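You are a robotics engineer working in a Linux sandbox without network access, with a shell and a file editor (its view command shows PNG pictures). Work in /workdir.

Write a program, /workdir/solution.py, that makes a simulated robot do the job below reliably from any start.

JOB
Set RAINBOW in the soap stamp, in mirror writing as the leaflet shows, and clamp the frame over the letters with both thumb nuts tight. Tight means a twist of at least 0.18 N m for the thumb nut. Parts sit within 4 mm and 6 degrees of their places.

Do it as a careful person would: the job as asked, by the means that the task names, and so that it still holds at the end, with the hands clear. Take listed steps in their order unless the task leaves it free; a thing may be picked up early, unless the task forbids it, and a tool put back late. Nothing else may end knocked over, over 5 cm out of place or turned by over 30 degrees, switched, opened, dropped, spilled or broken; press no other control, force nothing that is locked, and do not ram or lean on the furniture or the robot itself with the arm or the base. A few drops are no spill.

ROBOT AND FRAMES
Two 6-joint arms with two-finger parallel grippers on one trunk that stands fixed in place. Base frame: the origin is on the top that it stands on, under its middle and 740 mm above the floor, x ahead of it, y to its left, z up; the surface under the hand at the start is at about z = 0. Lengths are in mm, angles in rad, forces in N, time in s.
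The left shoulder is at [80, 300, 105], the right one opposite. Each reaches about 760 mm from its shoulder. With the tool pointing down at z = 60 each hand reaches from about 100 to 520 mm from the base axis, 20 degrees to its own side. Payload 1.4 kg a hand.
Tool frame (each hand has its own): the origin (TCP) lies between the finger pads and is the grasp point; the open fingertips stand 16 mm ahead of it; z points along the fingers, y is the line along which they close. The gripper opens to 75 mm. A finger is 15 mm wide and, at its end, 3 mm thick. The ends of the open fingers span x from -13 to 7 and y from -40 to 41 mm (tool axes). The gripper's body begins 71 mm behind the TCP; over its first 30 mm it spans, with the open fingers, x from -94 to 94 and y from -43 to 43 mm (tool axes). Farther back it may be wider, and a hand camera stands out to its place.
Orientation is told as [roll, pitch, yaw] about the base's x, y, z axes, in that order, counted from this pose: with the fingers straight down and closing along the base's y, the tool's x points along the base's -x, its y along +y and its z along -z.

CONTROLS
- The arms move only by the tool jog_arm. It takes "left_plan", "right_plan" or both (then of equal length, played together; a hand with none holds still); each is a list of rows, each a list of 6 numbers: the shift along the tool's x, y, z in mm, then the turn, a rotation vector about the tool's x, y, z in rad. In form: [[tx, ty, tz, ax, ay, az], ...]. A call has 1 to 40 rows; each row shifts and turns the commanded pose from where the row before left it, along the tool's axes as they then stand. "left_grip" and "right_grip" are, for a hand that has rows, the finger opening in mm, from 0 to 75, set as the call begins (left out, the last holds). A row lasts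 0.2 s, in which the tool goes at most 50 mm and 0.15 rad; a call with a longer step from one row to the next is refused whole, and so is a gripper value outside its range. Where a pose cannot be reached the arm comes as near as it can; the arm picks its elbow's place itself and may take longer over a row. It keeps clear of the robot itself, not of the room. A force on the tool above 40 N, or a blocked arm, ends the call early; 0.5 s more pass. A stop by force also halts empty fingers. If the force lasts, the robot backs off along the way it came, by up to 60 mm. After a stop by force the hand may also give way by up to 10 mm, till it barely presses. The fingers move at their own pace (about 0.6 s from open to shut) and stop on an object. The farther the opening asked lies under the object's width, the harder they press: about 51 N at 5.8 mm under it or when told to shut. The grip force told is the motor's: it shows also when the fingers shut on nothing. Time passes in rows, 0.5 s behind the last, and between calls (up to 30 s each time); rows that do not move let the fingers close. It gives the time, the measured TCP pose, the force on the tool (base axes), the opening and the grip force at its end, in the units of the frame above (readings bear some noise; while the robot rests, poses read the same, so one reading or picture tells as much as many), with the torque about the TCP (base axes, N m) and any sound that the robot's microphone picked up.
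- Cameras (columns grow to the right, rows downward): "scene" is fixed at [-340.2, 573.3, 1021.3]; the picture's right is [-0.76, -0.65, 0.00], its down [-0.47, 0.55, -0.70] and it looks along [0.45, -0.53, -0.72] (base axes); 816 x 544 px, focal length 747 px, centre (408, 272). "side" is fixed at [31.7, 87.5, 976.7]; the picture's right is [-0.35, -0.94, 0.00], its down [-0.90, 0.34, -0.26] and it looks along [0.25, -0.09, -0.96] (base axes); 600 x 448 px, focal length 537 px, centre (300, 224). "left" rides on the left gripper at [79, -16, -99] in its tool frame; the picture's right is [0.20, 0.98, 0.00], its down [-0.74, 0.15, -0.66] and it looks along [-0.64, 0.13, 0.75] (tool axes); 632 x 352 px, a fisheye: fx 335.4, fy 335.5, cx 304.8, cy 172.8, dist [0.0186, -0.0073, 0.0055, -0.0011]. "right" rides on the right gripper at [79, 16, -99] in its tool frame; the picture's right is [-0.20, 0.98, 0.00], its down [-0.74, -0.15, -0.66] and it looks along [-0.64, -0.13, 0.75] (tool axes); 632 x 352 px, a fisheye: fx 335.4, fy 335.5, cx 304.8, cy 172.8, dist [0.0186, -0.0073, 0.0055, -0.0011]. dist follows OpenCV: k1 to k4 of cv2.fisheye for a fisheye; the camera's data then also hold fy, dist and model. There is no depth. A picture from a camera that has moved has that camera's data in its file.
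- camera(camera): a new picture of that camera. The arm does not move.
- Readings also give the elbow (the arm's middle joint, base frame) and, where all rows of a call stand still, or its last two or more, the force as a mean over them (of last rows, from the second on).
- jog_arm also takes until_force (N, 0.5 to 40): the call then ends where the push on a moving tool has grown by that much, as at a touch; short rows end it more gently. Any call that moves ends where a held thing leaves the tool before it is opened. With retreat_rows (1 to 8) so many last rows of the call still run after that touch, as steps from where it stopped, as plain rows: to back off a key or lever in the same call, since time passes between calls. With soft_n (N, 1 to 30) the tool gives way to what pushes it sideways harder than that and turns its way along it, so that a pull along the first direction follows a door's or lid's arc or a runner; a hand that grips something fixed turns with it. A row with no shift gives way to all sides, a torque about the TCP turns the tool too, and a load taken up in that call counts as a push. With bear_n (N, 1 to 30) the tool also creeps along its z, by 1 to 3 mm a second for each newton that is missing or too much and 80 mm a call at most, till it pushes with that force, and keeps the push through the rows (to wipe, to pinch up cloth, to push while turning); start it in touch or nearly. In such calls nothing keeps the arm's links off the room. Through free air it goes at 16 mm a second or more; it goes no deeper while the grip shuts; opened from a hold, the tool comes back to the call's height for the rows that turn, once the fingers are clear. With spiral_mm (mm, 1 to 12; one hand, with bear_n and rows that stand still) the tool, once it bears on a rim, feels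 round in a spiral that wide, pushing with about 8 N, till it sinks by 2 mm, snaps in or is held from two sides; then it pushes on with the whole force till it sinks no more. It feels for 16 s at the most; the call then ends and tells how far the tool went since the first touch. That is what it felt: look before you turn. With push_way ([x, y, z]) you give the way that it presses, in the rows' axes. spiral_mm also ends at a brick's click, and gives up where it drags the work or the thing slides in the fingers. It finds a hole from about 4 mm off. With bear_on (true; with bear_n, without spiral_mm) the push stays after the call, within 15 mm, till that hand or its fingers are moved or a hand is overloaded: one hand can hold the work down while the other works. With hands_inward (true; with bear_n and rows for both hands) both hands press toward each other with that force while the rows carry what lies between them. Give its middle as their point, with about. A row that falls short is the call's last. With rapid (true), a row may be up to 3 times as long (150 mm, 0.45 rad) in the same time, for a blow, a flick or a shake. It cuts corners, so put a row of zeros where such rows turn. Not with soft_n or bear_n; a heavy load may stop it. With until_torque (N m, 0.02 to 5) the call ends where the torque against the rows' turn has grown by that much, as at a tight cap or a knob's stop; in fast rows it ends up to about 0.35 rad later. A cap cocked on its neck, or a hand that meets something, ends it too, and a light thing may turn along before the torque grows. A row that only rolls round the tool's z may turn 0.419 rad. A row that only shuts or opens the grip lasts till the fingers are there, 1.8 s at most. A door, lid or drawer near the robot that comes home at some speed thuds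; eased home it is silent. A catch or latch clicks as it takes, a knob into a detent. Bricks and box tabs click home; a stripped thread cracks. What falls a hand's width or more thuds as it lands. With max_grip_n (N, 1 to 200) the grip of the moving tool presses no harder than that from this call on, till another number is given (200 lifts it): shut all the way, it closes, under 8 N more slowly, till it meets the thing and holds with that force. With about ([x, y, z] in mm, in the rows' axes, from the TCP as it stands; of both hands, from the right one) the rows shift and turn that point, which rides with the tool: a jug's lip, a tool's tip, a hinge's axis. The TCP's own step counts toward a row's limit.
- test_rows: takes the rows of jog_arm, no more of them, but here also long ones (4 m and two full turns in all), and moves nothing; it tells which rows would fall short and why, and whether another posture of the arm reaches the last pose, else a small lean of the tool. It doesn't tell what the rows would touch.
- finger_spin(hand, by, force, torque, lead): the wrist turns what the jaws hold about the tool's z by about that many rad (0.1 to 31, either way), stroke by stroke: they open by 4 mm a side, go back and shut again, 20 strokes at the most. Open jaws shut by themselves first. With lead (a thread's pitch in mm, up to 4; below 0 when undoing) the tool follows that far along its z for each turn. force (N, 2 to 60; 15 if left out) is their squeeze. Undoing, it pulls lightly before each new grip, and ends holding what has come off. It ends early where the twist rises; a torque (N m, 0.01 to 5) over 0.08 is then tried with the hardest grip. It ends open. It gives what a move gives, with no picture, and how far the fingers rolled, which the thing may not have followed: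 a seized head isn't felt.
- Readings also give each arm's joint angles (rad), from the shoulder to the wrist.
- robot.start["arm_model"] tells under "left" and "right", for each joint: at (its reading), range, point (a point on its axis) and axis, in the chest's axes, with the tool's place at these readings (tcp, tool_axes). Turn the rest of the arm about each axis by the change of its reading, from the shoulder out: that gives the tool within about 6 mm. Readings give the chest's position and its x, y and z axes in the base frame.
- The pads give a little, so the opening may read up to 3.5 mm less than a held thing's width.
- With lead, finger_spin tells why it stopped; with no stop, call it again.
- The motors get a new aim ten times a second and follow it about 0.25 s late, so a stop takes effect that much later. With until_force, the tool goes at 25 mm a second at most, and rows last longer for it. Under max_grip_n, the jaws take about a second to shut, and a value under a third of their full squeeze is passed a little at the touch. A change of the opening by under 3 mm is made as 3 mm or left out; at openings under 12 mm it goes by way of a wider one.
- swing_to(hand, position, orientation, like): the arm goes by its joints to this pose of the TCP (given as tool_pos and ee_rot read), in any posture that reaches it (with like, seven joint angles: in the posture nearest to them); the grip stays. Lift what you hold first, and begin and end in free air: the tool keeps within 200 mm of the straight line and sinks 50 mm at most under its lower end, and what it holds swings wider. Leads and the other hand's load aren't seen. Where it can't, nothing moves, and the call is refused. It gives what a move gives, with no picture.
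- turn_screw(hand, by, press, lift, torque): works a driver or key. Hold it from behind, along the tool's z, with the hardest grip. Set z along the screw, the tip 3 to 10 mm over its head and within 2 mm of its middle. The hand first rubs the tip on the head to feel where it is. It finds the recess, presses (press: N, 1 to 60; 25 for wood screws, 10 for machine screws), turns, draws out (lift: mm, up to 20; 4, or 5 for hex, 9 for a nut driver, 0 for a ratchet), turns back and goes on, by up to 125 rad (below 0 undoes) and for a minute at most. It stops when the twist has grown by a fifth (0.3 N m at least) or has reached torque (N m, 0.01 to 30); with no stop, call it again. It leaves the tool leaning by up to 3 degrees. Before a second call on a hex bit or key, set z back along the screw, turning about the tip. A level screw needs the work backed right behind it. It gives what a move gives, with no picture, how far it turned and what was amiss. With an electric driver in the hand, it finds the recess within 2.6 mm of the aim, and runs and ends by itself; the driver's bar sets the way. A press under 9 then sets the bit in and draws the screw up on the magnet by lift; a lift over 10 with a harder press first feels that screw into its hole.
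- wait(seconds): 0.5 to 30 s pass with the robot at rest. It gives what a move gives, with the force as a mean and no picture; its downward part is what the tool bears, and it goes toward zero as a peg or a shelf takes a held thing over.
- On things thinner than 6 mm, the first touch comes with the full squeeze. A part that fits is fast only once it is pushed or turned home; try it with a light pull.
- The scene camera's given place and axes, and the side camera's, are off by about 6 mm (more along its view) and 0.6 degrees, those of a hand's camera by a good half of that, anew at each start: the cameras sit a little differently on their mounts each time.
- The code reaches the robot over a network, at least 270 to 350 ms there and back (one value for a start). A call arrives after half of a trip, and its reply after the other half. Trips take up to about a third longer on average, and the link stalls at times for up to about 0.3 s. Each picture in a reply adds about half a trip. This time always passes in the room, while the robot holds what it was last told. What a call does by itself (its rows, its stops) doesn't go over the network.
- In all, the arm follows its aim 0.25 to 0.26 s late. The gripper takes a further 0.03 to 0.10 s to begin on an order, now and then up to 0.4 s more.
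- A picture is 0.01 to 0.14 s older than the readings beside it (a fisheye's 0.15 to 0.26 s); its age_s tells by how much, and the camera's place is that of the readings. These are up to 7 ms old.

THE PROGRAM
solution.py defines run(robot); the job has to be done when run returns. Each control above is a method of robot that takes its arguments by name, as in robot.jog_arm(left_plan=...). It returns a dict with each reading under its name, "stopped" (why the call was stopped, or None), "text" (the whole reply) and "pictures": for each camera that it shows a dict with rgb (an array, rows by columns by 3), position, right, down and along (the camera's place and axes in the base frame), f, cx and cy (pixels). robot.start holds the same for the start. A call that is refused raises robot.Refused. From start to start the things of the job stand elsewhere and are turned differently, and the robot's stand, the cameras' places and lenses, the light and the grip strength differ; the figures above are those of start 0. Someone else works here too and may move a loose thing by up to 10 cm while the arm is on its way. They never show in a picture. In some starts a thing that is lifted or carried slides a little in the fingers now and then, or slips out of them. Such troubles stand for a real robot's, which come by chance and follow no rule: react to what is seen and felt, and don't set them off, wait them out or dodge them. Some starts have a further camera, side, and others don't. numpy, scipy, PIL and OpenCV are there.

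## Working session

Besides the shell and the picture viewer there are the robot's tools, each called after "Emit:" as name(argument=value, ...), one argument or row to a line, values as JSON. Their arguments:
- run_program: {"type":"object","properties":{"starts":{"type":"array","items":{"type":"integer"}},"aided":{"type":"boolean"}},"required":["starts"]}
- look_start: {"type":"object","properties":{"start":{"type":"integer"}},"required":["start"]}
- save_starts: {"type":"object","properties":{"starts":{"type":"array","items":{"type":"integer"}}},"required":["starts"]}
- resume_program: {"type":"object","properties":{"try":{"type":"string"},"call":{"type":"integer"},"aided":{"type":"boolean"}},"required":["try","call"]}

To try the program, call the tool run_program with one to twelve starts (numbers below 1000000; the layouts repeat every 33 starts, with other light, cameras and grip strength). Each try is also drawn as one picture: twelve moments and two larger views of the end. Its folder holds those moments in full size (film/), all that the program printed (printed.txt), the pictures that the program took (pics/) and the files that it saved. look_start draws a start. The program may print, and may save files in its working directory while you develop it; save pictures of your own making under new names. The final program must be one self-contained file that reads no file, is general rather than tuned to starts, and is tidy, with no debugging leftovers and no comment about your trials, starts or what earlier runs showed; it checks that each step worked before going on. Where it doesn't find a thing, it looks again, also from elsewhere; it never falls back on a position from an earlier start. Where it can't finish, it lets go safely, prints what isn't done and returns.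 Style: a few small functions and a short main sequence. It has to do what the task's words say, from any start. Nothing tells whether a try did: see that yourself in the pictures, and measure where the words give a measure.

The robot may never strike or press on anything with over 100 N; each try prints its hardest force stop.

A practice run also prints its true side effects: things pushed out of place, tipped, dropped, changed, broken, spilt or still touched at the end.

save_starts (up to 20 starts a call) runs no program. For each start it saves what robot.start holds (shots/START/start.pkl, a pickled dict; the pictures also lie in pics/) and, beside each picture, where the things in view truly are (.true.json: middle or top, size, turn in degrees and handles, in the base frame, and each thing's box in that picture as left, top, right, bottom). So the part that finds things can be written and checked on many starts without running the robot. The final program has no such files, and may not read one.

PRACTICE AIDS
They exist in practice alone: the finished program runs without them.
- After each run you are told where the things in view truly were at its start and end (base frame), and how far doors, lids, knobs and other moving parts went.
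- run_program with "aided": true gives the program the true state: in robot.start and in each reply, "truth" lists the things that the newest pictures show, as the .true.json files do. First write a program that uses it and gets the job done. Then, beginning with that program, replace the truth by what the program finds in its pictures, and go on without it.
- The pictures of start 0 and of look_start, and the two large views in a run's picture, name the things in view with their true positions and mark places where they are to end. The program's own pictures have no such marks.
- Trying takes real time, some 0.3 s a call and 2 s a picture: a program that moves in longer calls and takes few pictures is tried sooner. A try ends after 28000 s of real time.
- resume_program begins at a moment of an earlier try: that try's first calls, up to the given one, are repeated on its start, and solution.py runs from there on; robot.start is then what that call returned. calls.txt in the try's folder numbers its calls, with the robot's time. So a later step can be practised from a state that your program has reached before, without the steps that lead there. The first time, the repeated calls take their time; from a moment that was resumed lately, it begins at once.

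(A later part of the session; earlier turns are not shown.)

```bash
cd /workdir/src; cat d_arm.py e_world.py
```

```text
# ---------------------------------------------------------------- belief and arms

class Trouble(Exception):
    """A step did not work out. The cost is how many attempts that counts for."""
    cost = 1


class Blocked(Trouble):
    """The robot's own body is in the way; nothing has moved."""
    cost = 0.2


class Lost(Trouble):
    """A thing was searched for in vain."""
    cost = 5


class Belief:
    """One Gaussian over all that is not known exactly (a Kalman filter), in parts of six numbers."""

    def __init__(self):
        self.x, self.cov = np.zeros(0), np.zeros((0, 0))

    def add(self, sigma, mean=0):
        self.x, self.cov = np.pad(self.x, (0, 6)), np.pad(self.cov, (0, 6))
        part = slice(len(self.x) - 6, len(self.x))
        self.reset(part, sigma)
        self.x[part] = mean
        return part

    def reset(self, part, sigma, keep=0.0):
        self.x[part] *= keep
        self.cov[part] *= keep
        self.cov[:, part] *= keep
        self.cov[part, part] += (1 - keep ** 2) * np.diag(np.square(sigma))

    def loosen(self, part, sigma):
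        self.cov[part, part] += np.diag(np.square(sigma))

    def linearise(self, place, x):
        places = place(x + np.eye(len(x) + 1, len(x)) * 1e-4)
        return places[-1], untwist(inv(places[-1]) @ places[:-1]).T * 1e4

    def weigh(self, x, rate, firmness, pull):
        """The state and covariance after a measurement with these normal equations, linearised at x,
        and how surprising it is."""
        spread = rate @ self.cov @ rate.T
        mix = inv(np.eye(6) + firmness @ spread)
        push, gain = mix @ (pull + firmness @ rate @ (x - self.x)), self.cov @ rate.T
        cov = self.cov - gain @ mix @ firmness @ gain.T
        return self.x + gain @ push, (cov + cov.T) / 2, push @ spread @ push


FRICTION = np.array([9, 19, 18, 19, 20, 16]) * 1e-3    # how far each joint trails its aim
LOADED = np.array([0, 5.5, 0, 0, 0, 0]) * 1e-5    # and how much farther for each mm of reach beyond 280
BACKLASH = np.array([3.5, 1.7, 0, 2.6, 2.6, 1.7]) * 1e-3
SAG = np.array([0, 2, 1, 0, 0, 0]) * 1e-3
JITTER = np.array([1.3, 1.3, 1.3, 2, 2, 2]) * 1e-3


class Arm:
    """Moves an arm by its true pose: the readings, corrected by errors that the belief learns from pictures."""

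    def __init__(self, robot, side, belief):
        self.robot, self.side, self.belief = robot, side, belief
        self.sign = 1 if side == "right" else -1
        self.mirror = np.array([self.sign, 1, 1, 1, self.sign, self.sign])
        self.base = pose((60, -300 * self.sign, 105))
        self.offsets = belief.add(np.array([0.5, 0.7, 0.9, 3, 2.5, 3.5]) * DEG, np.array([0, 0.4, 0.3, 0, 0, 0]) * DEG)
        self.footing = belief.add([1.5, 2, 2.5, 0.008, 0.01, 0.004], [-2, 0, 4, 0, -DEG, 0])
        self.lens = belief.add([2.5, 2.5, 4.5, 0.005, 0.005, 0.005])
        self.jitter = belief.add(JITTER)
        self.aim, self.adrift, self.held, self.casts = None, True, None, []
        self.band, self.sag, self.short = FRICTION + BACKLASH, SAG, 0
        self.read(robot.start)
        self.first, self.mount = self.q, inv(self.base @ forward(self.q)) @ camera_pose(robot.start["pictures"][side])

    def read(self, reply):
        self.reply, self.opening = reply, reply[self.side + "_opening"]
        turned = Rotation.from_euler("xyz", reply[self.side + "_ee_rot"]).as_rotvec()
        self.locate(pose(reply[self.side + "_tool_pos"], turned) @ DOWN)

    def locate(self, reading):
        q = inverse(inv(self.base) @ reading)
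        self.aim = q if self.aim is None else self.aim
        self.q = q - BACKLASH * np.tanh((self.aim - q) / 0.006)

    def origin(self, x):
        """The arm's own frame. Whatever the joints' offsets, the tool starts near where it is read."""
        read, shifted = (forward(self.first + offsets)[..., :3, 3] for offsets in (0, x[..., self.offsets]))
        return self.base @ pose(read) @ twist(x[..., self.footing]) @ pose(-shifted)

    def tool(self, q=None, x=None):
        q, x = self.q if q is None else q, self.belief.x if x is None else x
        return self.origin(x) @ forward(q + x[..., self.offsets] + x[..., self.jitter])

    def pose(self, x=None):
        return self.tool(x=x)

    def solve(self, places):
        x = self.belief.x
        return inverse(inv(self.origin(x)) @ places) - x[self.offsets] - x[self.jitter]

    def leeway(self, q):
        """How far joint angles stay within their limits, with room for the aim to lead them."""
        return np.minimum(q - LOW, HIGH - q).min(-1) - 0.05

    def elbow_room(self, q):
        """About how much nearer the hand and its camera may come to the upper arm."""
        hand = hand_points(34)[hand_points(34)[:, 0] < 60]
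        points = carry(inv(forward(q, 2)) @ forward(q), np.vstack([self.mount[:3, 3], hand]))
        apart = norm(points - points.clip(-LINKS[2, :3, 3], 0), axis=-1)
        return np.minimum(apart[:, 0] - 58, apart[:, 1:].min(1) - 43)

    def outward(self, place):
        """The level direction from the arm's foot to a pose."""
        return unit((place - self.base)[..., :3, 3] * (1, 1, 0))

    def raised(self, places, heights):
        """Joint angles for poses lifted straight up; the tool leans outward where the wrist needs that."""
        places = pose(np.multiply.outer(heights, Z)) @ places
        for _ in range(10):
            q = self.solve(places)
            over = np.maximum(q[..., 3] - HIGH[3] + 0.05, 0)[..., None]
            if over.max() < 0.005:
                break
            lean = np.stack([np.sin(q[..., 0]), -np.cos(q[..., 0]), 0 * q[..., 0]], -1) * np.minimum(over * 0.4, 0.15)
            places = pose(places[..., :3, 3], lean) @ pose(-places[..., :3, 3]) @ places
        return q

    def rows(self, aims):
        """Rows for jog_arm that lead through these joint aims. Each makes up for the rounding of the one before."""
        aims = np.vstack([self.aim, aims])
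        counts = np.ceil(abs(np.diff(aims, axis=0)) @ (0.55, 0.55, 0.5, 0.3, 0.25, 0.1) / 0.045
                         + 1e-6).clip(np.ceil(abs(np.diff(aims, axis=0)).sum(1) / 0.145))
        places = forward(np.vstack([aims[:1]] + [np.linspace(a, b, int(n) + 1)[1:] for a, b, n in zip(aims, aims[1:], counts)]))
        rows, sent = [], places[0]
        for place in places[1:]:
            rows.append([round(float(value), 1 if i < 3 else 4) for i, value in enumerate(untwist(inv(sent) @ place))])
            sent = sent @ twist(np.array(rows[-1]))
        self.aim = inverse(sent)
        return rows

    def play(self, aims, rest=2, grip=None, **options):
        aims = np.clip(aims, LOW + 0.003, HIGH - 0.003)
        rows = self.rows(aims) + [[0] * 6] * rest
        if grip is not None:
            options[self.side + "_grip"] = float(np.clip(grip, 0, 75))
        for i in range(0, len(rows), 40):
            try:
                reply = self.robot.jog_arm(**{self.side + "_plan": rows[i:i + 40]}, **options)
            except self.robot.Refused as refusal:
                reply = dict(self.robot.wait(seconds=0.5), stopped=refusal)
            if reply["stopped"] or "short by" in reply["text"]:
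                self.resume(reply)
                raise Trouble(f"the {self.side} arm was stopped: {reply['stopped'] or 'out of reach'}")
        self.read(reply)

    def resume(self, reply):
        """Takes up a reply after which the arm's aim is known only roughly."""
        self.aim, self.adrift, self.short = None, True, 0
        self.read(reply)

    def realign(self):
        """In free air: sets the aim to a known value again."""
        q, s = np.clip(self.q, LOW + 0.03, HIGH - 0.03), self.sign
        place = self.base @ forward(q)
        with suppress(self.robot.Refused):
            reply = self.robot.swing_to(hand=self.side, position=place[:3, 3].tolist(),
                                        orientation=Rotation.from_matrix((place @ DOWN)[:3, :3]).as_euler("xyz").tolist(),
                                        like=[s * q[0], q[1], 0, q[2], q[3], np.pi / 2 + s * q[4], s * q[5]])
            self.aim, self.adrift = q, False
            self.read(reply)

    def friction(self, q):
        return self.band + LOADED * (norm(forward(q)[:2, 3]) - 280)

    def leading(self, path):
        """The aims that lead the joints along a path: each is ahead of it by the joint's friction."""
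        lead, aims = self.aim + self.sag - self.q, []
        for before, q in zip(np.vstack([self.q, path]), path):
            band = self.friction(q)
            lead = np.clip(lead + 15 * (q - before), -band, band)
            aims.append(q + lead - self.sag)
        return np.clip(aims, LOW + 0.003, HIGH - 0.003)

    def manages(self, path):
        """Asks the robot whether the arm can follow a joint path without meeting the robot itself."""
        aims = self.leading(path)[::-1][::len(path) // 40 + 1][::-1]
        places = forward(np.vstack([self.aim, aims]))
        rows = untwist(inv(places[:-1]) @ places[1:]).round(4).tolist()
        with suppress(self.robot.Refused):
            return "short" not in self.robot.test_rows(**{self.side + "_plan": rows})["text"]

    def follow(self, path, **options):
        moving = abs(path[-1] - self.q) > 0.01
        self.play(self.leading(path), **options)
        self.short = (path[-1] - self.q).clip(-0.015, 0.015) * moving

    def learn(self):
        """After a move through free air: corrects the joints' sag and friction by how far each fell short."""
        self.band = self.band + 0.075 * self.short * np.sign(self.aim + self.sag - self.q)
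        self.sag, self.short = self.sag - 0.25 * self.short, 0

    def glide(self, *places, step=4, **options):
        """Moves the tool in straight lines through the poses, about step mm a row."""
        ways = [between(a, b, 1 + int(norm(untwist(inv(a) @ b) * (1, 1, 1, 60, 60, 60)) / step))
                for a, b in zip((self.tool(), *places), places)]
        self.follow(self.raised(np.vstack(ways), 0), **options)

    def settle(self, place):
        """In free air: corrects each joint's aim, by way of its friction, until the tool rests at a pose."""
        goal = self.raised(place, 0)
        self.learn()
        for _ in range(4):
            miss, lead = goal - self.q, self.aim + self.sag - self.q
            if alike(self.tool(), self.tool(goal), 0.8, 0.008):
                break
            lead = np.sign(miss) * np.maximum(np.sign(miss) * lead, 0.9 * self.friction(goal))
            self.play([np.where(abs(miss) > 0.0015, self.q + 0.8 * miss + lead - self.sag, self.aim)])

    def grip(self, opening, force=200):
        """Sets the fingers; the arm stops pressing on anything."""
        self.follow([self.q], rest=9, grip=opening, max_grip_n=force)

    def view(self):
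        picture = self.robot.camera(camera=self.side)["pictures"][self.side]
        self.locate(camera_pose(picture) @ inv(self.mount))
        self.belief.reset(self.jitter, JITTER, keep=0.6)
        self.casts.append(np.median(hue(np.float32(picture["rgb"][:120])), axis=(0, 1)))
        q = self.q
        return View(picture, lambda x: self.tool(q, x) @ self.mount @ twist(x[..., self.lens]), np.median(self.casts, axis=0))


# ---------------------------------------------------------------- things and looking

STROKES = dict(    # the letters that have a right way up, seen from above; a face spans -10 to 10 both ways
    R=[(6, -7), (6, 6), (3, 7), (-2, 7), (-5, 5), (-5, 2), (-2, 0), (6, -0.5), (-1, -0.5), (-5.5, -7)],
    A=[(-6, -6.5), (0, 6.5), (6, -6.5), (4.3, -2.7), (-4.3, -2.7)],
    B=[(6, 0.6), (-3, 0.6), (-5, 3.5), (-3, 6.5), (4, 7), (6, 5.5), (6, -5.5), (3, -7), (-3, -6.7), (-6, -3.5), (-3, 0.6)],
    W=[(-7, 6.3), (-3.6, -6.5), (0, 2.5), (3.6, -6.5), (7, 6.3)])
LOOSE, FLAT = np.array([40, 40, 2, 0.08, 0.08, 0.5]), np.array([40, 40, 0.3, 0.003, 0.003, 0.5])
IN_HAND = np.array([1.2, 0.3, 1.2, 0.01, 0.03, 0.01])
STANDING = np.array([3, 3, 1, 0.006, 0.006, 0.12])
SEATS = dict(letter=([2.5, 3, 0.2, 0.004, 0.06, 0.06], [6, 2, 2, 0.1, 0.2, 0.2]),
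             black=([1.5, 1.5, 4, 0.04, 0.03, 0.01], [4, 4, 7, 0.12, 0.08, 0.06]),
             brass=([1.5, 1.5, 2, 0.02, 0.02, 0], [3, 3, 3, 0.2, 0.2, 4]))
SHIFT = np.array([40, 40, 0, 0, 0, 1])
WOBBLE = np.array([1, 1, 1, 0.1, 0.1, 0.05])
FARTHEST = np.array([14, 14, 14, 0.3, 0.3, 0.3])
PROVEN = 0.66    # a thing that has fitted this well is no longer searched for
TOPPLED = 0.09    # what a block that lies or leans counts for less, since other things of its colour look like that
HALF_TURN = turn(Z, np.pi)


class Thing:
    """Something on the top or in a hand. It is `sure` while the pictures show it where it is thought to be."""

    def __init__(self, name, shape, belief, sigma=LOOSE):
        self.name, self.shape, self.belief, self.sigma = name, shape, belief, sigma
        self.part = belief.add(sigma)
        self.anchor, self.holder, self.sure, self.worth, self.upright = None, None, False, 0, 0
        self.grasp = None

    def put(self, anchor, sigma, holder=None):
        self.anchor, self.holder = anchor, holder
        self.belief.reset(self.part, sigma)

    def forget(self):
        self.sure, self.worth = False, 0

    def local(self, x=None):
        return nudge(self.anchor, (self.belief.x if x is None else x)[..., self.part], self.shape)

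    def pose(self, x=None):
        return self.holder.pose(x) @ self.local(x) if self.holder else self.local(x)

    def middle(self):
        return carry(self.pose(), self.shape.middle[None])[0]

    def toppled(self):
        return self.anchor is not None and self.pose()[2, 2] < 0.97

    def doubtful(self):
        return not self.sure or not self.holder and self.worth < (0.55 if self.shape is not STAMP else 0)


def track(view, thing, least=0.45, shaded=False):
    """Fits a thing near where it is thought to be and updates the belief.
    Tells whether it is there, or None if too little of it is in sight."""
    belief, shape = thing.belief, thing.shape
    relative = lambda x: inv(view.place(x)) @ thing.pose(x)
    x = belief.x
    place, rate = belief.linearise(relative, x)
    view.focus(thing, shaded)
    if match(view, shape, place[None])[1] < 0.15:
        return None
    root = np.linalg.cholesky(inv(inv(rate @ belief.cov @ rate.T + np.eye(6) * 1e-9) + np.diag(FARTHEST ** -2)))
    guesses = place @ twist(RANDOM.normal(size=(400, 6)) @ root.T * np.linspace(0, 1.6, 400)[:, None])
    found, _ = climb(view, shape, guesses, lambda m, six: m @ twist(six @ root.T * 0.6))
    coarse = np.diag(np.repeat([1, shape.radius ** 2 / 9], 3))
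    for reach in (0, 0, 3.5, 3, 2, 2):
        if reach:
            points, tangents = visible_edges(view, shape, place, lambda p: carry(thing.pose(x), p)[:, 2])
            if len(points) < 20:
                return None
            firmness, pull, support = edge_terms(view, shape, place, points, tangents, reach)
        else:
            firmness, pull = coarse, coarse @ untwist(inv(place) @ found)
        x, cov, surprise = belief.weigh(x, rate, firmness, pull)
        place, rate = belief.linearise(relative, x)
    (fit,), (share,) = match(view, shape, place[None])
    note("track", view, thing, place, points, least, fit=fit, share=share, support=support, surprise=surprise)
    if fit < 0.3 or support < least or surprise > 30:
        return False if share > 0.5 else None
    belief.x, belief.cov = x, cov
    worth = merit(view, shape, place[None])[0] - TOPPLED * thing.toppled()
    thing.worth = max(thing.worth - 0.03 * share * (thing.worth < PROVEN), worth)
    return True


def follow_slide(view, frame):
    """The held frame may slide along its length. Moves it to where its plain top is seen to end at the window."""
    place = inv(view.place(frame.belief.x)) @ frame.pose()
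    end = np.sign(inv(place)[0, 3])
    slides = end * np.arange(13, -14, -0.5)
    at = view.project(carry(place, grid(end * WINDOW[-1, 0] + slides, np.arange(-7, 7, 0.5), [8]))).reshape(len(slides), -1, 2)
    shown = np.all((at > 0) & (at + 1 < view.rgb.shape[1::-1]), axis=(1, 2))
    level = ndimage.uniform_filter1d(view.sample(at), 5, 1) @ CONTRASTS
    plain = level[shown.argmax()].mean(0)
    for slide in slides[shown & (norm(level - plain, axis=-1).mean(1) > 0.22 * norm(plain))][:1]:
        note("slide", slide)
        frame.anchor = frame.anchor @ pose(slide * X)


def read_letter(view, block):
    """Gathers evidence on which way up a block's letter stands, and turns its pose round if need be."""
    place = inv(view.place(block.belief.x)) @ block.pose()
    face = grid(np.linspace(-8, 8, 13), np.linspace(-8.5, 8.5, 17))
    points = np.c_[face * (LETTERS[block.name][1] / 20, 1), np.full(len(face), TALL)]
    points = carry(place, points + grid((-0.8, 0, 0.8), (-0.8, 0, 0.8), [0])[:, None])
    if unit(place[:3, 3]) @ place[:3, 2] > -0.3 or view.pixels(points)[2].mean() < 0.95:
        return
    strokes = np.array(STROKES[block.name])
    ink = np.linspace(strokes[:-1], strokes[1:], 12).reshape(-1, 2)
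    drawn = np.exp(-norm((face[:, None] - ink) * (1, 1.4), axis=-1).min(1) ** 2 / 5)
    likeness = np.corrcoef(-view.sample(view.project(points)).sum(-1), [drawn, drawn[::-1]])[:-2, -2:].max(0)
    block.upright += (likeness[0] - likeness[1]) * (200 / norm(place[:3, 3])) ** 2
    note("letter", view, block, place, upright=block.upright)
    if block.upright < 0:
        block.anchor, block.upright = block.anchor @ HALF_TURN, -block.upright


def relief(clutter):
    """For each cell of a map, how far it is to the nearest clutter and how high that may be. Small pieces are
    arches, half as high as long; a broad one is a leaflet's steep slope."""
    room, nearest = ndimage.distance_transform_edt(~clutter, 4, return_indices=True)
    room -= ndimage.distance_transform_edt(clutter, 4)
    labels, count = ndimage.label(clutter)
    lengths = np.array([0] + [8 * cv2.minEnclosingCircle(np.float32(np.argwhere(labels == i + 1)))[1] for i in range(count)])
    length = lengths[labels[tuple(nearest)]]
    return room, np.maximum(np.clip(length / 2, 36, 55), (20 - 2 * room) * (length > 130))


class World:
    def __init__(self, robot):
        self.robot, self.belief = robot, Belief()
        self.arms = [Arm(robot, side, self.belief) for side in ("right", "left")]
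        make = lambda name, shape, sigma=LOOSE: Thing(name, shape, self.belief, sigma)
        self.stamp, self.rack = make("stamp", STAMP, FLAT), make("rack", RACK, FLAT * (1, 1, 5, 5, 5, 1))
        self.frame = make("frame", FRAME, LOOSE * (1, 1, 0.5, 0.15, 0.15, 1))
        self.blocks = [make(letter, block_shape(*LETTERS[letter])) for letter in LETTERS]
        self.nuts = [make(f"nut {i}", NUT, LOOSE * (1, 1, 0.5, 0.25, 0.25, 0)) for i in (1, 2)]
        self.things = [self.stamp, self.frame, *self.blocks, *self.nuts, self.rack]
        for arm in self.arms:
            arm.jaws = make("fingers", fingers(75))
            arm.jaws.put(np.eye(4), [0.1, 0.1, 0.1, 0, 0, 0], arm)
        self.own = [(TRUNK, pose(-30 * X))] + [(FOOT, pose(arm.base[:3, 3] * (1, 1, 0))) for arm in self.arms]
        self.spots = np.stack(np.meshgrid(np.arange(-60, 640, 4.0), np.arange(-680, 680, 4), 0, indexing="ij"), -1)[:, :, 0]
        self.votes, self.tops, self.room = (np.full(self.spots.shape[:2], value) for value in (0.0, 0.0, 40.0))

    def standing(self):
        return [thing for thing in self.things if thing.anchor is not None and thing.holder not in self.arms]

    def draw(self, view, things):
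        to_camera = inv(view.place(self.belief.x))
        for thing in things:
            view.layers.pop(thing, None)
            if not thing.doubtful():
                view.draw(thing, thing.shape, to_camera @ thing.pose(), -3 if thing is self.frame and not thing.holder else 1)

    def look(self, arm, *wanted):
        """Takes a picture with a hand camera, updates all that it shows and searches it for what is missing.
        Returns the view; its `seen` holds the things that were recognised."""
        view = arm.view()
        for thing in (thing for thing in wanted if thing.holder is not self.stamp):
            self.belief.loosen(thing.part, IN_HAND if thing.holder else np.minimum(thing.sigma, SHIFT / thing.shape.radius))
        for block in (block for block in self.blocks if block.toppled() and not block.holder):
            self.belief.loosen(block.part, WOBBLE)
        if arm.held is self.frame:
            follow_slide(view, self.frame)
        if not arm.jaws.sure and arm.opening > 74:
            arm.jaws.sure = track(view, arm.jaws)
        for i, (shape, place) in enumerate(self.own + [(fingers(round(arm.opening)), arm.tool()), (PALM, arm.tool())]):
            view.draw(i, shape, inv(view.place(self.belief.x)) @ place, 1.2)
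        self.draw(view, self.things)
        for thing in sorted(self.things, key=lambda thing: (not thing.sure, not thing.holder in self.arms, thing.shape.radius < 60)):
            there = None
            near = thing.sure and not thing.holder and norm(thing.middle() - view.place(self.belief.x)[:3, 3]) < 320
            if near or thing in wanted and (thing.sure or thing is self.stamp and thing.anchor is not None):
                there = track(view, thing, shaded=thing in wanted)
            if there is False and thing is not self.stamp and not thing.holder:
                thing.forget()
            if thing.worth < PROVEN and not thing.holder and self.seek(view, thing):
                there = True
            thing.sure |= bool(there)
            self.draw(view, [thing] * (there is not None))
            if there:
                view.seen.add(thing)
                if thing.name in STROKES:
                    read_letter(view, thing)
        note("look", view, self, arm, wanted, view.seen)
        return view

    def seek(self, view, thing):
        """Searches the top near a camera for a thing."""
        camera, spots = view.place(self.belief.x), self.spots.reshape(-1, 3)
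        spots = spots[norm(spots - camera[:3, 3], axis=1) < 380]
        for base, top in ((self.stamp, DECK - 2), (self.rack, 11), (self.frame, 7.5)):
            if base.sure and thing not in (self.stamp, self.rack, base) and base.holder not in self.arms:
                local = carry(inv(base.pose()), spots) * (1, 1, 0) + Z
                spots[base.shape.distance(local) < 0, 2] = base.pose()[2, 3].clip(0) + top
        before = thing.anchor, self.belief.x.copy(), self.belief.cov.copy()
        view.focus(thing)
        for place, worth in search(view, camera, thing.shape, spots):
            note("lead", thing, place, worth)
            worth -= TOPPLED * (place[2, 2] < 0.97)
            if worth > max(0.45, thing.worth + 0.03) and match(view, thing.shape, (inv(camera) @ place)[None])[1] > 0.7:
                thing.put(place if place[0, 1] >= 0 else place @ HALF_TURN, thing.sigma)
                if track(view, thing, 0.6):
                    thing.upright = 0
                    return True
                thing.anchor, self.belief.x, self.belief.cov = before[0], before[1].copy(), before[2].copy()
        return False

    def chart(self, views):
        """Maps how far each spot of the top is from clutter, which is wherever the pictures do not show it bare."""
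        for view in views:
            self.draw(view, self.things)
            view.focus(None)
            row, column, clear = view.pixels(carry(inv(view.place(self.belief.x)), self.spots))
            self.votes += clear * (view.bare[row, column] - 0.4)
        for thing in self.standing():
            local = carry(inv(thing.pose()), self.spots + Z * thing.middle()[2])
            self.votes[thing.shape.distance(local) < (18 if thing is self.stamp else 8)] = 9
        for shape, place in self.own:
            self.votes[shape.distance(carry(inv(place), self.spots + Z)) < 8] = 9
        clutter = ndimage.binary_opening(self.votes < 0, np.ones((3, 3)))
        self.room, self.tops = relief(clutter)
        note("chart", self, len(views))
```

```bash
cd /workdir/src; cat f_plan.py g_grasp.py
```

```text
# ---------------------------------------------------------------- moving clear of things

HOME = np.array([0, -0.1, 1.7, 1.3, 0, 0])
FOLDED = np.array([-0.9, -0.15, 1.8, 1.3, 0, 0])
CRAMPED = 2.35    # with the elbow bent farther, the hand comes close to the arm's own foot
NEAR, FAR = (-0.4, 1.95, 1.45, 0), (0.1, 1.55, 1.3, 0)
SWEEP = np.array([(0.6, *FAR, 1.5), (0.6, *FAR, 0), (1.0, *FAR, -0.8), (1.2, *FAR, 0.8), (1.5, *NEAR, 1.5), (1.4, *NEAR, 0),
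                  (0.8, *NEAR, -0.8), (0, *NEAR, -1.5), (-0.2, *NEAR, 0.8), (-0.8, *NEAR, 0.4), (-0.3, *FAR, 0)])


def gaps(world, points, skip=()):
    """How far each set of points (the last axis but one) stays from everything that stands on the top."""
    cells = ((points[..., :2] - world.spots[0, 0, :2]) / 4).round().astype(int).clip(0, np.subtract(world.room.shape, 1))
    cells = cells[..., 0], cells[..., 1]
    out = np.maximum(world.room[cells], points[..., 2] - world.tops[cells]).min(-1).clip(None, 40)
    low, high = points[..., :2].min((0, 1), initial=1e3), points[..., :2].max((0, 1), initial=-1e3)
    solids = [(thing.shape, thing.pose()) for thing in world.standing() if thing not in skip]
    for shape, place in world.own + solids + [(BRACKETS, place) for shape, place in solids if shape is STAMP]:
        if np.any(abs(place[:2, 3] - (low + high) / 2) > (high - low) / 2 + shape.radius + 40):
            continue
        local = carry(inv(place), points)
        near = (abs(local - shape.middle) < np.ptp(shape.corners, axis=0) / 2 + 40).all(-1)
        gap = np.full(near.shape, 40.0)
        gap[near] = shape.distance(local[near])
        out = np.minimum(out, gap.min(-1) - 6 * (shape in (TRUNK, FOOT)))
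    return out


def clearance(world, arm, q, opening, load=None, skip=()):
    """The least room around the hand, and the points `load` that it carries, at each set of joint angles."""
    points = hand_points(2 * round(opening / 2))
    placed = carry(arm.tool(q), points if load is None else np.vstack([points, load]))
    return np.minimum(gaps(world, placed, skip), placed[..., :len(points), 2][..., points[:, 2] < 0].min(-1))


def load_points(arm):
    return carry(arm.held.local(), arm.held.shape.outline[:, 0]) if arm.held else None


def rise(arm, q, height):
    """The joint path straight up until the tool is at least this high. Close to the arm's foot, its upper
    part slants outward."""
    place = arm.tool(q)
    climb = max(height - place[2, 3], 0)
    lifts = np.linspace(0, climb, 1 + int(np.ceil(climb / 10)))
    slant = (lifts - max(60 - place[2, 3], 0)).clip(0) * 0.7 * (q[2] > CRAMPED)
    return arm.raised(pose(np.outer(slant, arm.outward(place))) @ place, lifts)


def recover(arm):
    """After a stop: takes the hand into free air, upward or else backward, and sets its aim anew."""
    try:
        arm.follow(rise(arm, arm.q, 95))
    except Trouble:
        with suppress(Trouble):
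            arm.glide(arm.tool() @ pose(-50 * Z))
    arm.realign()


def routes(world, arm, goal, opening):
    """The clearest of a few joint paths to the goal: up, across (if need be drawn in) and down."""
    options = []
    for drawn_in in (False, True):
        for height in (0, 80, 110, 140):
            up, down = rise(arm, arm.q, height), rise(arm, goal, height)[::-1]
            stops = [up[-1]] + [(up[-1] + down[0]) / 2 * (0.8, 0, 0, 0, 0, 1) + HOME] * drawn_in + [down[0]]
            across = np.vstack([np.linspace(a, b, 2 + int(abs(b - a).sum() / 0.14))[1:] for a, b in zip(stops, stops[1:])])
            path = np.vstack([up, across, down])
            room = clearance(world, arm, path, opening, load_points(arm))
            low = carry(arm.tool(across), hand_points(0) if not arm.held else load_points(arm))[..., 2].min()
            worth = min(room[len(up):len(up) + len(across)].min(), low - 20, room.min() + 15, 15)
            options.append((worth - 100 * (arm.leeway(path[1:]).min() < -0.02), path[1:]))
            if options[-1][0] >= 15:
                yield path[1:]
    options.sort(key=lambda option: (-option[0], len(option[1])))
    yield from (path for worth, path in options if min(options[0][0] - 2, 4) < worth < 15)


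def travel(world, arm, goal, opening=None, onward=()):
    """Takes an arm to the goal's joint angles, if it can go on from there through the poses `onward`.
    The other arm is folded away first."""
    for other in world.arms:
        if other is not arm and unfolded(other) and abs(goal - folded(arm)).max() > 0:
            travel(world, other, folded(other))
    if arm.adrift:
        recover(arm)
    for path in routes(world, arm, goal, max(arm.opening, opening or 0)):
        if arm.manages(np.vstack([path, *(arm.raised(place, 0) for place in onward)])):
            arm.follow(path, grip=opening, rest=3)
            return arm.learn()
    raise Blocked(f"the robot is in the way of its {arm.side} arm")


def folded(arm):
    return FOLDED * arm.mirror


def unfolded(arm):
    return abs(arm.q - folded(arm)).max() > 0.1


def viewpoints(world, thing, arms):
    """Ways (arm, joint angles) to look at a thing from over it, the most convenient first."""
    yaw, height = grid(np.arange(0, 360, 20) * DEG, (85, 115)).T
    options = []
    for arm in arms:
        q = arm.raised(pose(thing.middle() * (1, 1, 0), np.outer(yaw, Z)) @ DOWN, height)
        worth = np.minimum(clearance(world, arm, q, 60), 25) - 3 * abs(q[:, 5]) - abs(q - arm.q).max(1) + height / 30
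        worth += 20 * (arm.tool(q)[:, 2, 2] ** 2 - 1) - norm(thing.middle() - arm.base[:3, 3]) / 60
        options += [(w, arm, angles) for w, angles, ok in zip(worth, q, arm.leeway(q) > 0) if ok and w > -15]
    return [option[1:] for option in sorted(options, key=lambda option: -option[0])]


def inspect(world, thing, arms, tries=3):
    """Looks at a thing from over where it is thought to be, from other sides if that fails."""
    used = []
    for arm, q in viewpoints(world, thing, arms):
        if len(used) < tries and all(arm is not other or abs(q[5] - roll) > 0.9 for other, roll in used):
            with suppress(Blocked):
                travel(world, arm, q, 60)
                used.append((arm, q[5]))
                view = world.look(arm, thing)
                world.chart([view])
                if thing in view.seen and not thing.doubtful():
                    return True
    return False


def sweep(world, arm, until=None):
    """Looks over an arm's half of the top. The many views of the same things also calibrate the arm."""
    views = []
    for q in SWEEP * arm.mirror + RANDOM.normal(0, 0.1 * bool(until), SWEEP.shape) * (1, 0, 0, 0, 0, 3):
        if until and not until.doubtful():
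            break
        with suppress(Blocked):
            travel(world, arm, q, 14 if arm.jaws.sure else 75)
            views.append(world.look(arm))
            del views[-1].maps, views[-1].lines
    world.chart(views)


def find(world, thing):
    """Makes sure where a thing is: looks where it was last, then all over the top."""
    if thing.doubtful() and thing.anchor is not None:
        inspect(world, thing, world.arms)
    for arm in world.arms * 2:
        if thing.doubtful():
            sweep(world, arm, thing)
    if not thing.sure:
        raise Lost(f"{thing.name} is nowhere to be seen")


def fold(world):
    for arm in world.arms * 2:
        with suppress(Trouble):
            if unfolded(arm):
                travel(world, arm, folded(arm))


# ---------------------------------------------------------------- choosing grasps

SLACK = 14    # how much wider than a thing the fingers open
SKEWS = pose(turn=grid((0, -0.27, 0.27), [0], (0, -0.35, 0.35)))    # of the tool; a block follows the closing fingers
SHALLOW = 3    # the cost of a grasp with the very fingertips, which serves only to move a thing


@functools.cache
def grasps(shape):
    """The ways to hold a shape: the tool's poses in its frame, the widths between the fingers, and their costs."""
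    if shape is NUT:
        height, ways = 8, grid(np.arange(0, 360, 20), (-35, -28, -20, -10, 0, 10, 20, 28, 35), [0], (0, 1.5))
    elif shape is FRAME:
        height, ways = 8, np.vstack([grid((0, 180), (-30, -15, 0, 15, 30), [0], [0]), grid((0, 180), [0], (-40, 40), [0])])
    else:
        height, ways = 21, grid((0, 90, 180, 270), np.arange(-180, 180, 15), (-5.5, -3.5, -1.5, 1, 3.5), (0, 3.5, 7))
    yaw, pitch, aside, back = ways.T
    tools = pose(Z * height, np.outer(yaw * DEG, Z)) @ turn(Y, pitch * DEG) @ DOWN @ pose(np.c_[aside, 0 * back, -10 - back])
    widths = np.ptp(tools[:, :3, 1] @ shape.parts[0].T, axis=1).round()
    tips = [carry(tool, fingers(width).edges[:, 0]) for tool, width in zip(tools, widths)]
    free = shape.distance(np.array(tips)).min(1) > -1
    free &= abs(aside) < np.ptp(tools[:, :3, 0] @ shape.parts[0].T, axis=1) / 2 - 1.2
    return tools[free], widths[free], (abs(aside + 0.5) / 8 + back / 5 + SHALLOW * (back > 5))[free]


def efforts(world, thing, places, base=0.0, slacks=(SLACK,), skew=SKEWS[0]):
    """How awkward it is to hold a thing, by [place, arm, grasp], on top of `base`; inf where it can't be done.
    The room around the hand is checked, for the best of them, with the fingers open by each of the slacks."""
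    tools, widths, _ = grasps(thing.shape)
    total = np.where(-places[:, 2, :3] @ tools[:, :3, 2].T > 0.62, 0, np.inf)[:, None] + np.zeros((2, 1)) + base
    for a, arm in enumerate(world.arms):
        p, g = np.nonzero(total[:, a] < np.inf)
        held = places[p] @ (tools @ skew)[g]
        q = arm.solve(held)
        lowest = held[:, 2, 3] + (np.float32(held[:, 2, :3]) @ np.float32(HAND_HULL.T)).min(1)
        cost = 3 * np.hypot(*held[:, 2, :2].T) + 8 * (0.2 - arm.leeway(q)).clip(0) + abs(q[:, 5]) / 10
        cost += 6 * (abs(q[:, 0]) - 1.4).clip(0) + 15 * (q[:, 2] - CRAMPED).clip(0)
        cost += 30 * (0.9 - q[:, 2]).clip(0) + (norm((held - arm.base)[:, :2, 3], axis=1) - 520).clip(0) / 20
        total[p, a, g] += np.where((arm.leeway(q) > 0) & (lowest > 0.5), cost, np.inf)
        if slacks:
            best = np.argsort(total[p, a, g])[:500]
            room = np.full(len(p), -1.0)
            for width in np.unique(widths[g[best]]):
                some = best[(widths[g[best]] == width) & (total[p[best], a, g[best]] < np.inf)]
                room[some] = np.min([gaps(world, carry(held[some], hand_points(max(width + slack, 0))), [thing])
                                     for slack in slacks], 0)
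            total[p, a, g] += np.where(room > 0.8, 5 / room.clip(0.8), np.inf)
            tight = (q[:, 2] > CRAMPED - 0.15) & (room > 0.8)
            total[p[tight], a, g[tight]] += (12 - arm.elbow_room(q[tight])).clip(0) / 2
    return total


def free_places(world, thing):
    """Poses in which to set a thing down on the open top, where it then comes to rest, and what they cost."""
    spots = grid(np.arange(110, 380, 15), np.arange(-255, 260, 15), [0])
    cone = np.vstack([disc(r, z, z)[::2] for r, z in ((0, 5), (20, 5), (40, 5), (75, 45), (110, 80))])
    worth = gaps(world, spots[:, None] + cone, [thing]).clip(None, 15) - abs(spots[:, 1]) / 30 + RANDOM.normal(0, 1, len(spots))
    chosen = []
    for _ in range(5):
        chosen.append(spots[worth.argmax()])
        worth[norm(spots - chosen[-1], axis=1) < 70] = -99
    shape, upright = thing.shape, thing.pose()[2, 2] > 0.8
    tilts = pose(turn=np.array([(0, 0, 0)] if upright else [(0, 0, 0), (0, 15, 0), (0, -15, 0), (25, 0, 0), (-25, 0, 0)]) * DEG)
    rests = np.repeat(shape.rests[:1] if upright else shape.rests, len(tilts), 0)
    tilted = shape.grounded(rests @ np.tile(tilts, (len(rests) // len(tilts), 1, 1)))
    over = pose(np.array(chosen)[:, None], np.outer(np.arange(0, 360, 30) * DEG, Z)).reshape(-1, 1, 4, 4)
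    places, rests = (over @ tilted).reshape(-1, 4, 4), (over @ rests).reshape(-1, 4, 4)
    room = gaps(world, carry(rests, shape.outline[:, 0]), [thing])
    return places, rests, np.where(room > 10, 30 / room.clip(10), np.inf) + norm(places - rests, axis=(1, 2)).clip(0, 2)


def parking(world, arm):
    """Where an arm can set down what it holds."""
    places, _, cost = free_places(world, arm.held)
    base = np.full((len(places), 2, len(grasps(arm.held.shape)[0])), np.inf)
    base[:, world.arms.index(arm), arm.held.grasp] = cost
    return places[efforts(world, arm.held, places, base).min((1, 2)).argmin()]


def retaking(world, thing, rests, onward):
    """The least effort of taking a thing again from each of these poses, with what follows by [arm, grasp]."""
    rests, index = np.unique(rests, axis=0, return_inverse=True)
    checked = np.hstack([efforts(world, thing, some, onward).min((1, 2)) for some in np.array_split(rests, 6)])
    return np.minimum(checked, efforts(world, thing, rests, onward, ()).min((1, 2)) + 5)[index.ravel()]


def plan(world, thing, goals, steepest, grudge):
    """The arm, grasp and skew with which to take a thing, and the pose to bring it to: one of the goals (then with
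    True) or else a place from which it can be taken better. At a goal the tool leans by no more than `steepest`.
    `grudge` is an extra cost by [arm, grasp], for what has failed before."""
    tools, widths, costs = grasps(thing.shape)
    starts = [efforts(world, thing, thing.pose()[None], costs + grudge)]
    if thing in world.blocks and (grudge.max() > 8 or starts[0].min() == np.inf):
        starts += [efforts(world, thing, thing.pose()[None], costs + grudge + RANDOM.uniform(2, 4), (SLACK + 6,), skew)
                   for skew in SKEWS[1:]]
    start = np.min(starts, 0)
    fit = (-tools[:, 2, 2] > np.cos(steepest)) & (costs < SHALLOW)
    finish = efforts(world, thing, goals, np.where(fit, 0, np.inf), (-6, SLACK))
    direct = start + 2 * finish
    least = (costs + 2 * finish.min(0)).min()
    if direct.min() < least + 4.5:
        total, places = direct, goals
    else:
        places, rests, cost = free_places(world, thing)
        then = retaking(world, thing, rests, costs + 2 * finish.min(0))
        if thing.pose()[2, 2] < 0.8:
            upright = rests[:, 2, 2] > 0.9
            righting = efforts(world, thing, places[upright], (cost + then + 1)[upright, None, None], ())
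            then = np.minimum(then, retaking(world, thing, rests, costs + righting.min(0) + 1))
        then = np.minimum(then, least + 40 - 25 * rests[:, 2, 2].clip(0))
        total = efforts(world, thing, places, start + (cost + then + 1)[:, None, None])
        if direct.min() <= total.min():
            total, places = direct, goals
    if total.min() == np.inf:
        raise Trouble(f"no way to take {thing.name}")
    p, a, g = np.unravel_index(total.argmin(), total.shape)
    note("plan", thing.name, world.arms[a].side, g, "direct" if places is goals else places[p][:3, 3].round(), cost=total.min().round(1), skew=np.argmin(starts, 0)[0, a, g],
         direct=direct.min().round(1), least=least.round(1), tool=tools[g][:3].T[2:].round(1).tolist())
    return world.arms[a], g, np.argmin(starts, 0)[0, a, g], places[p], places is goals
```

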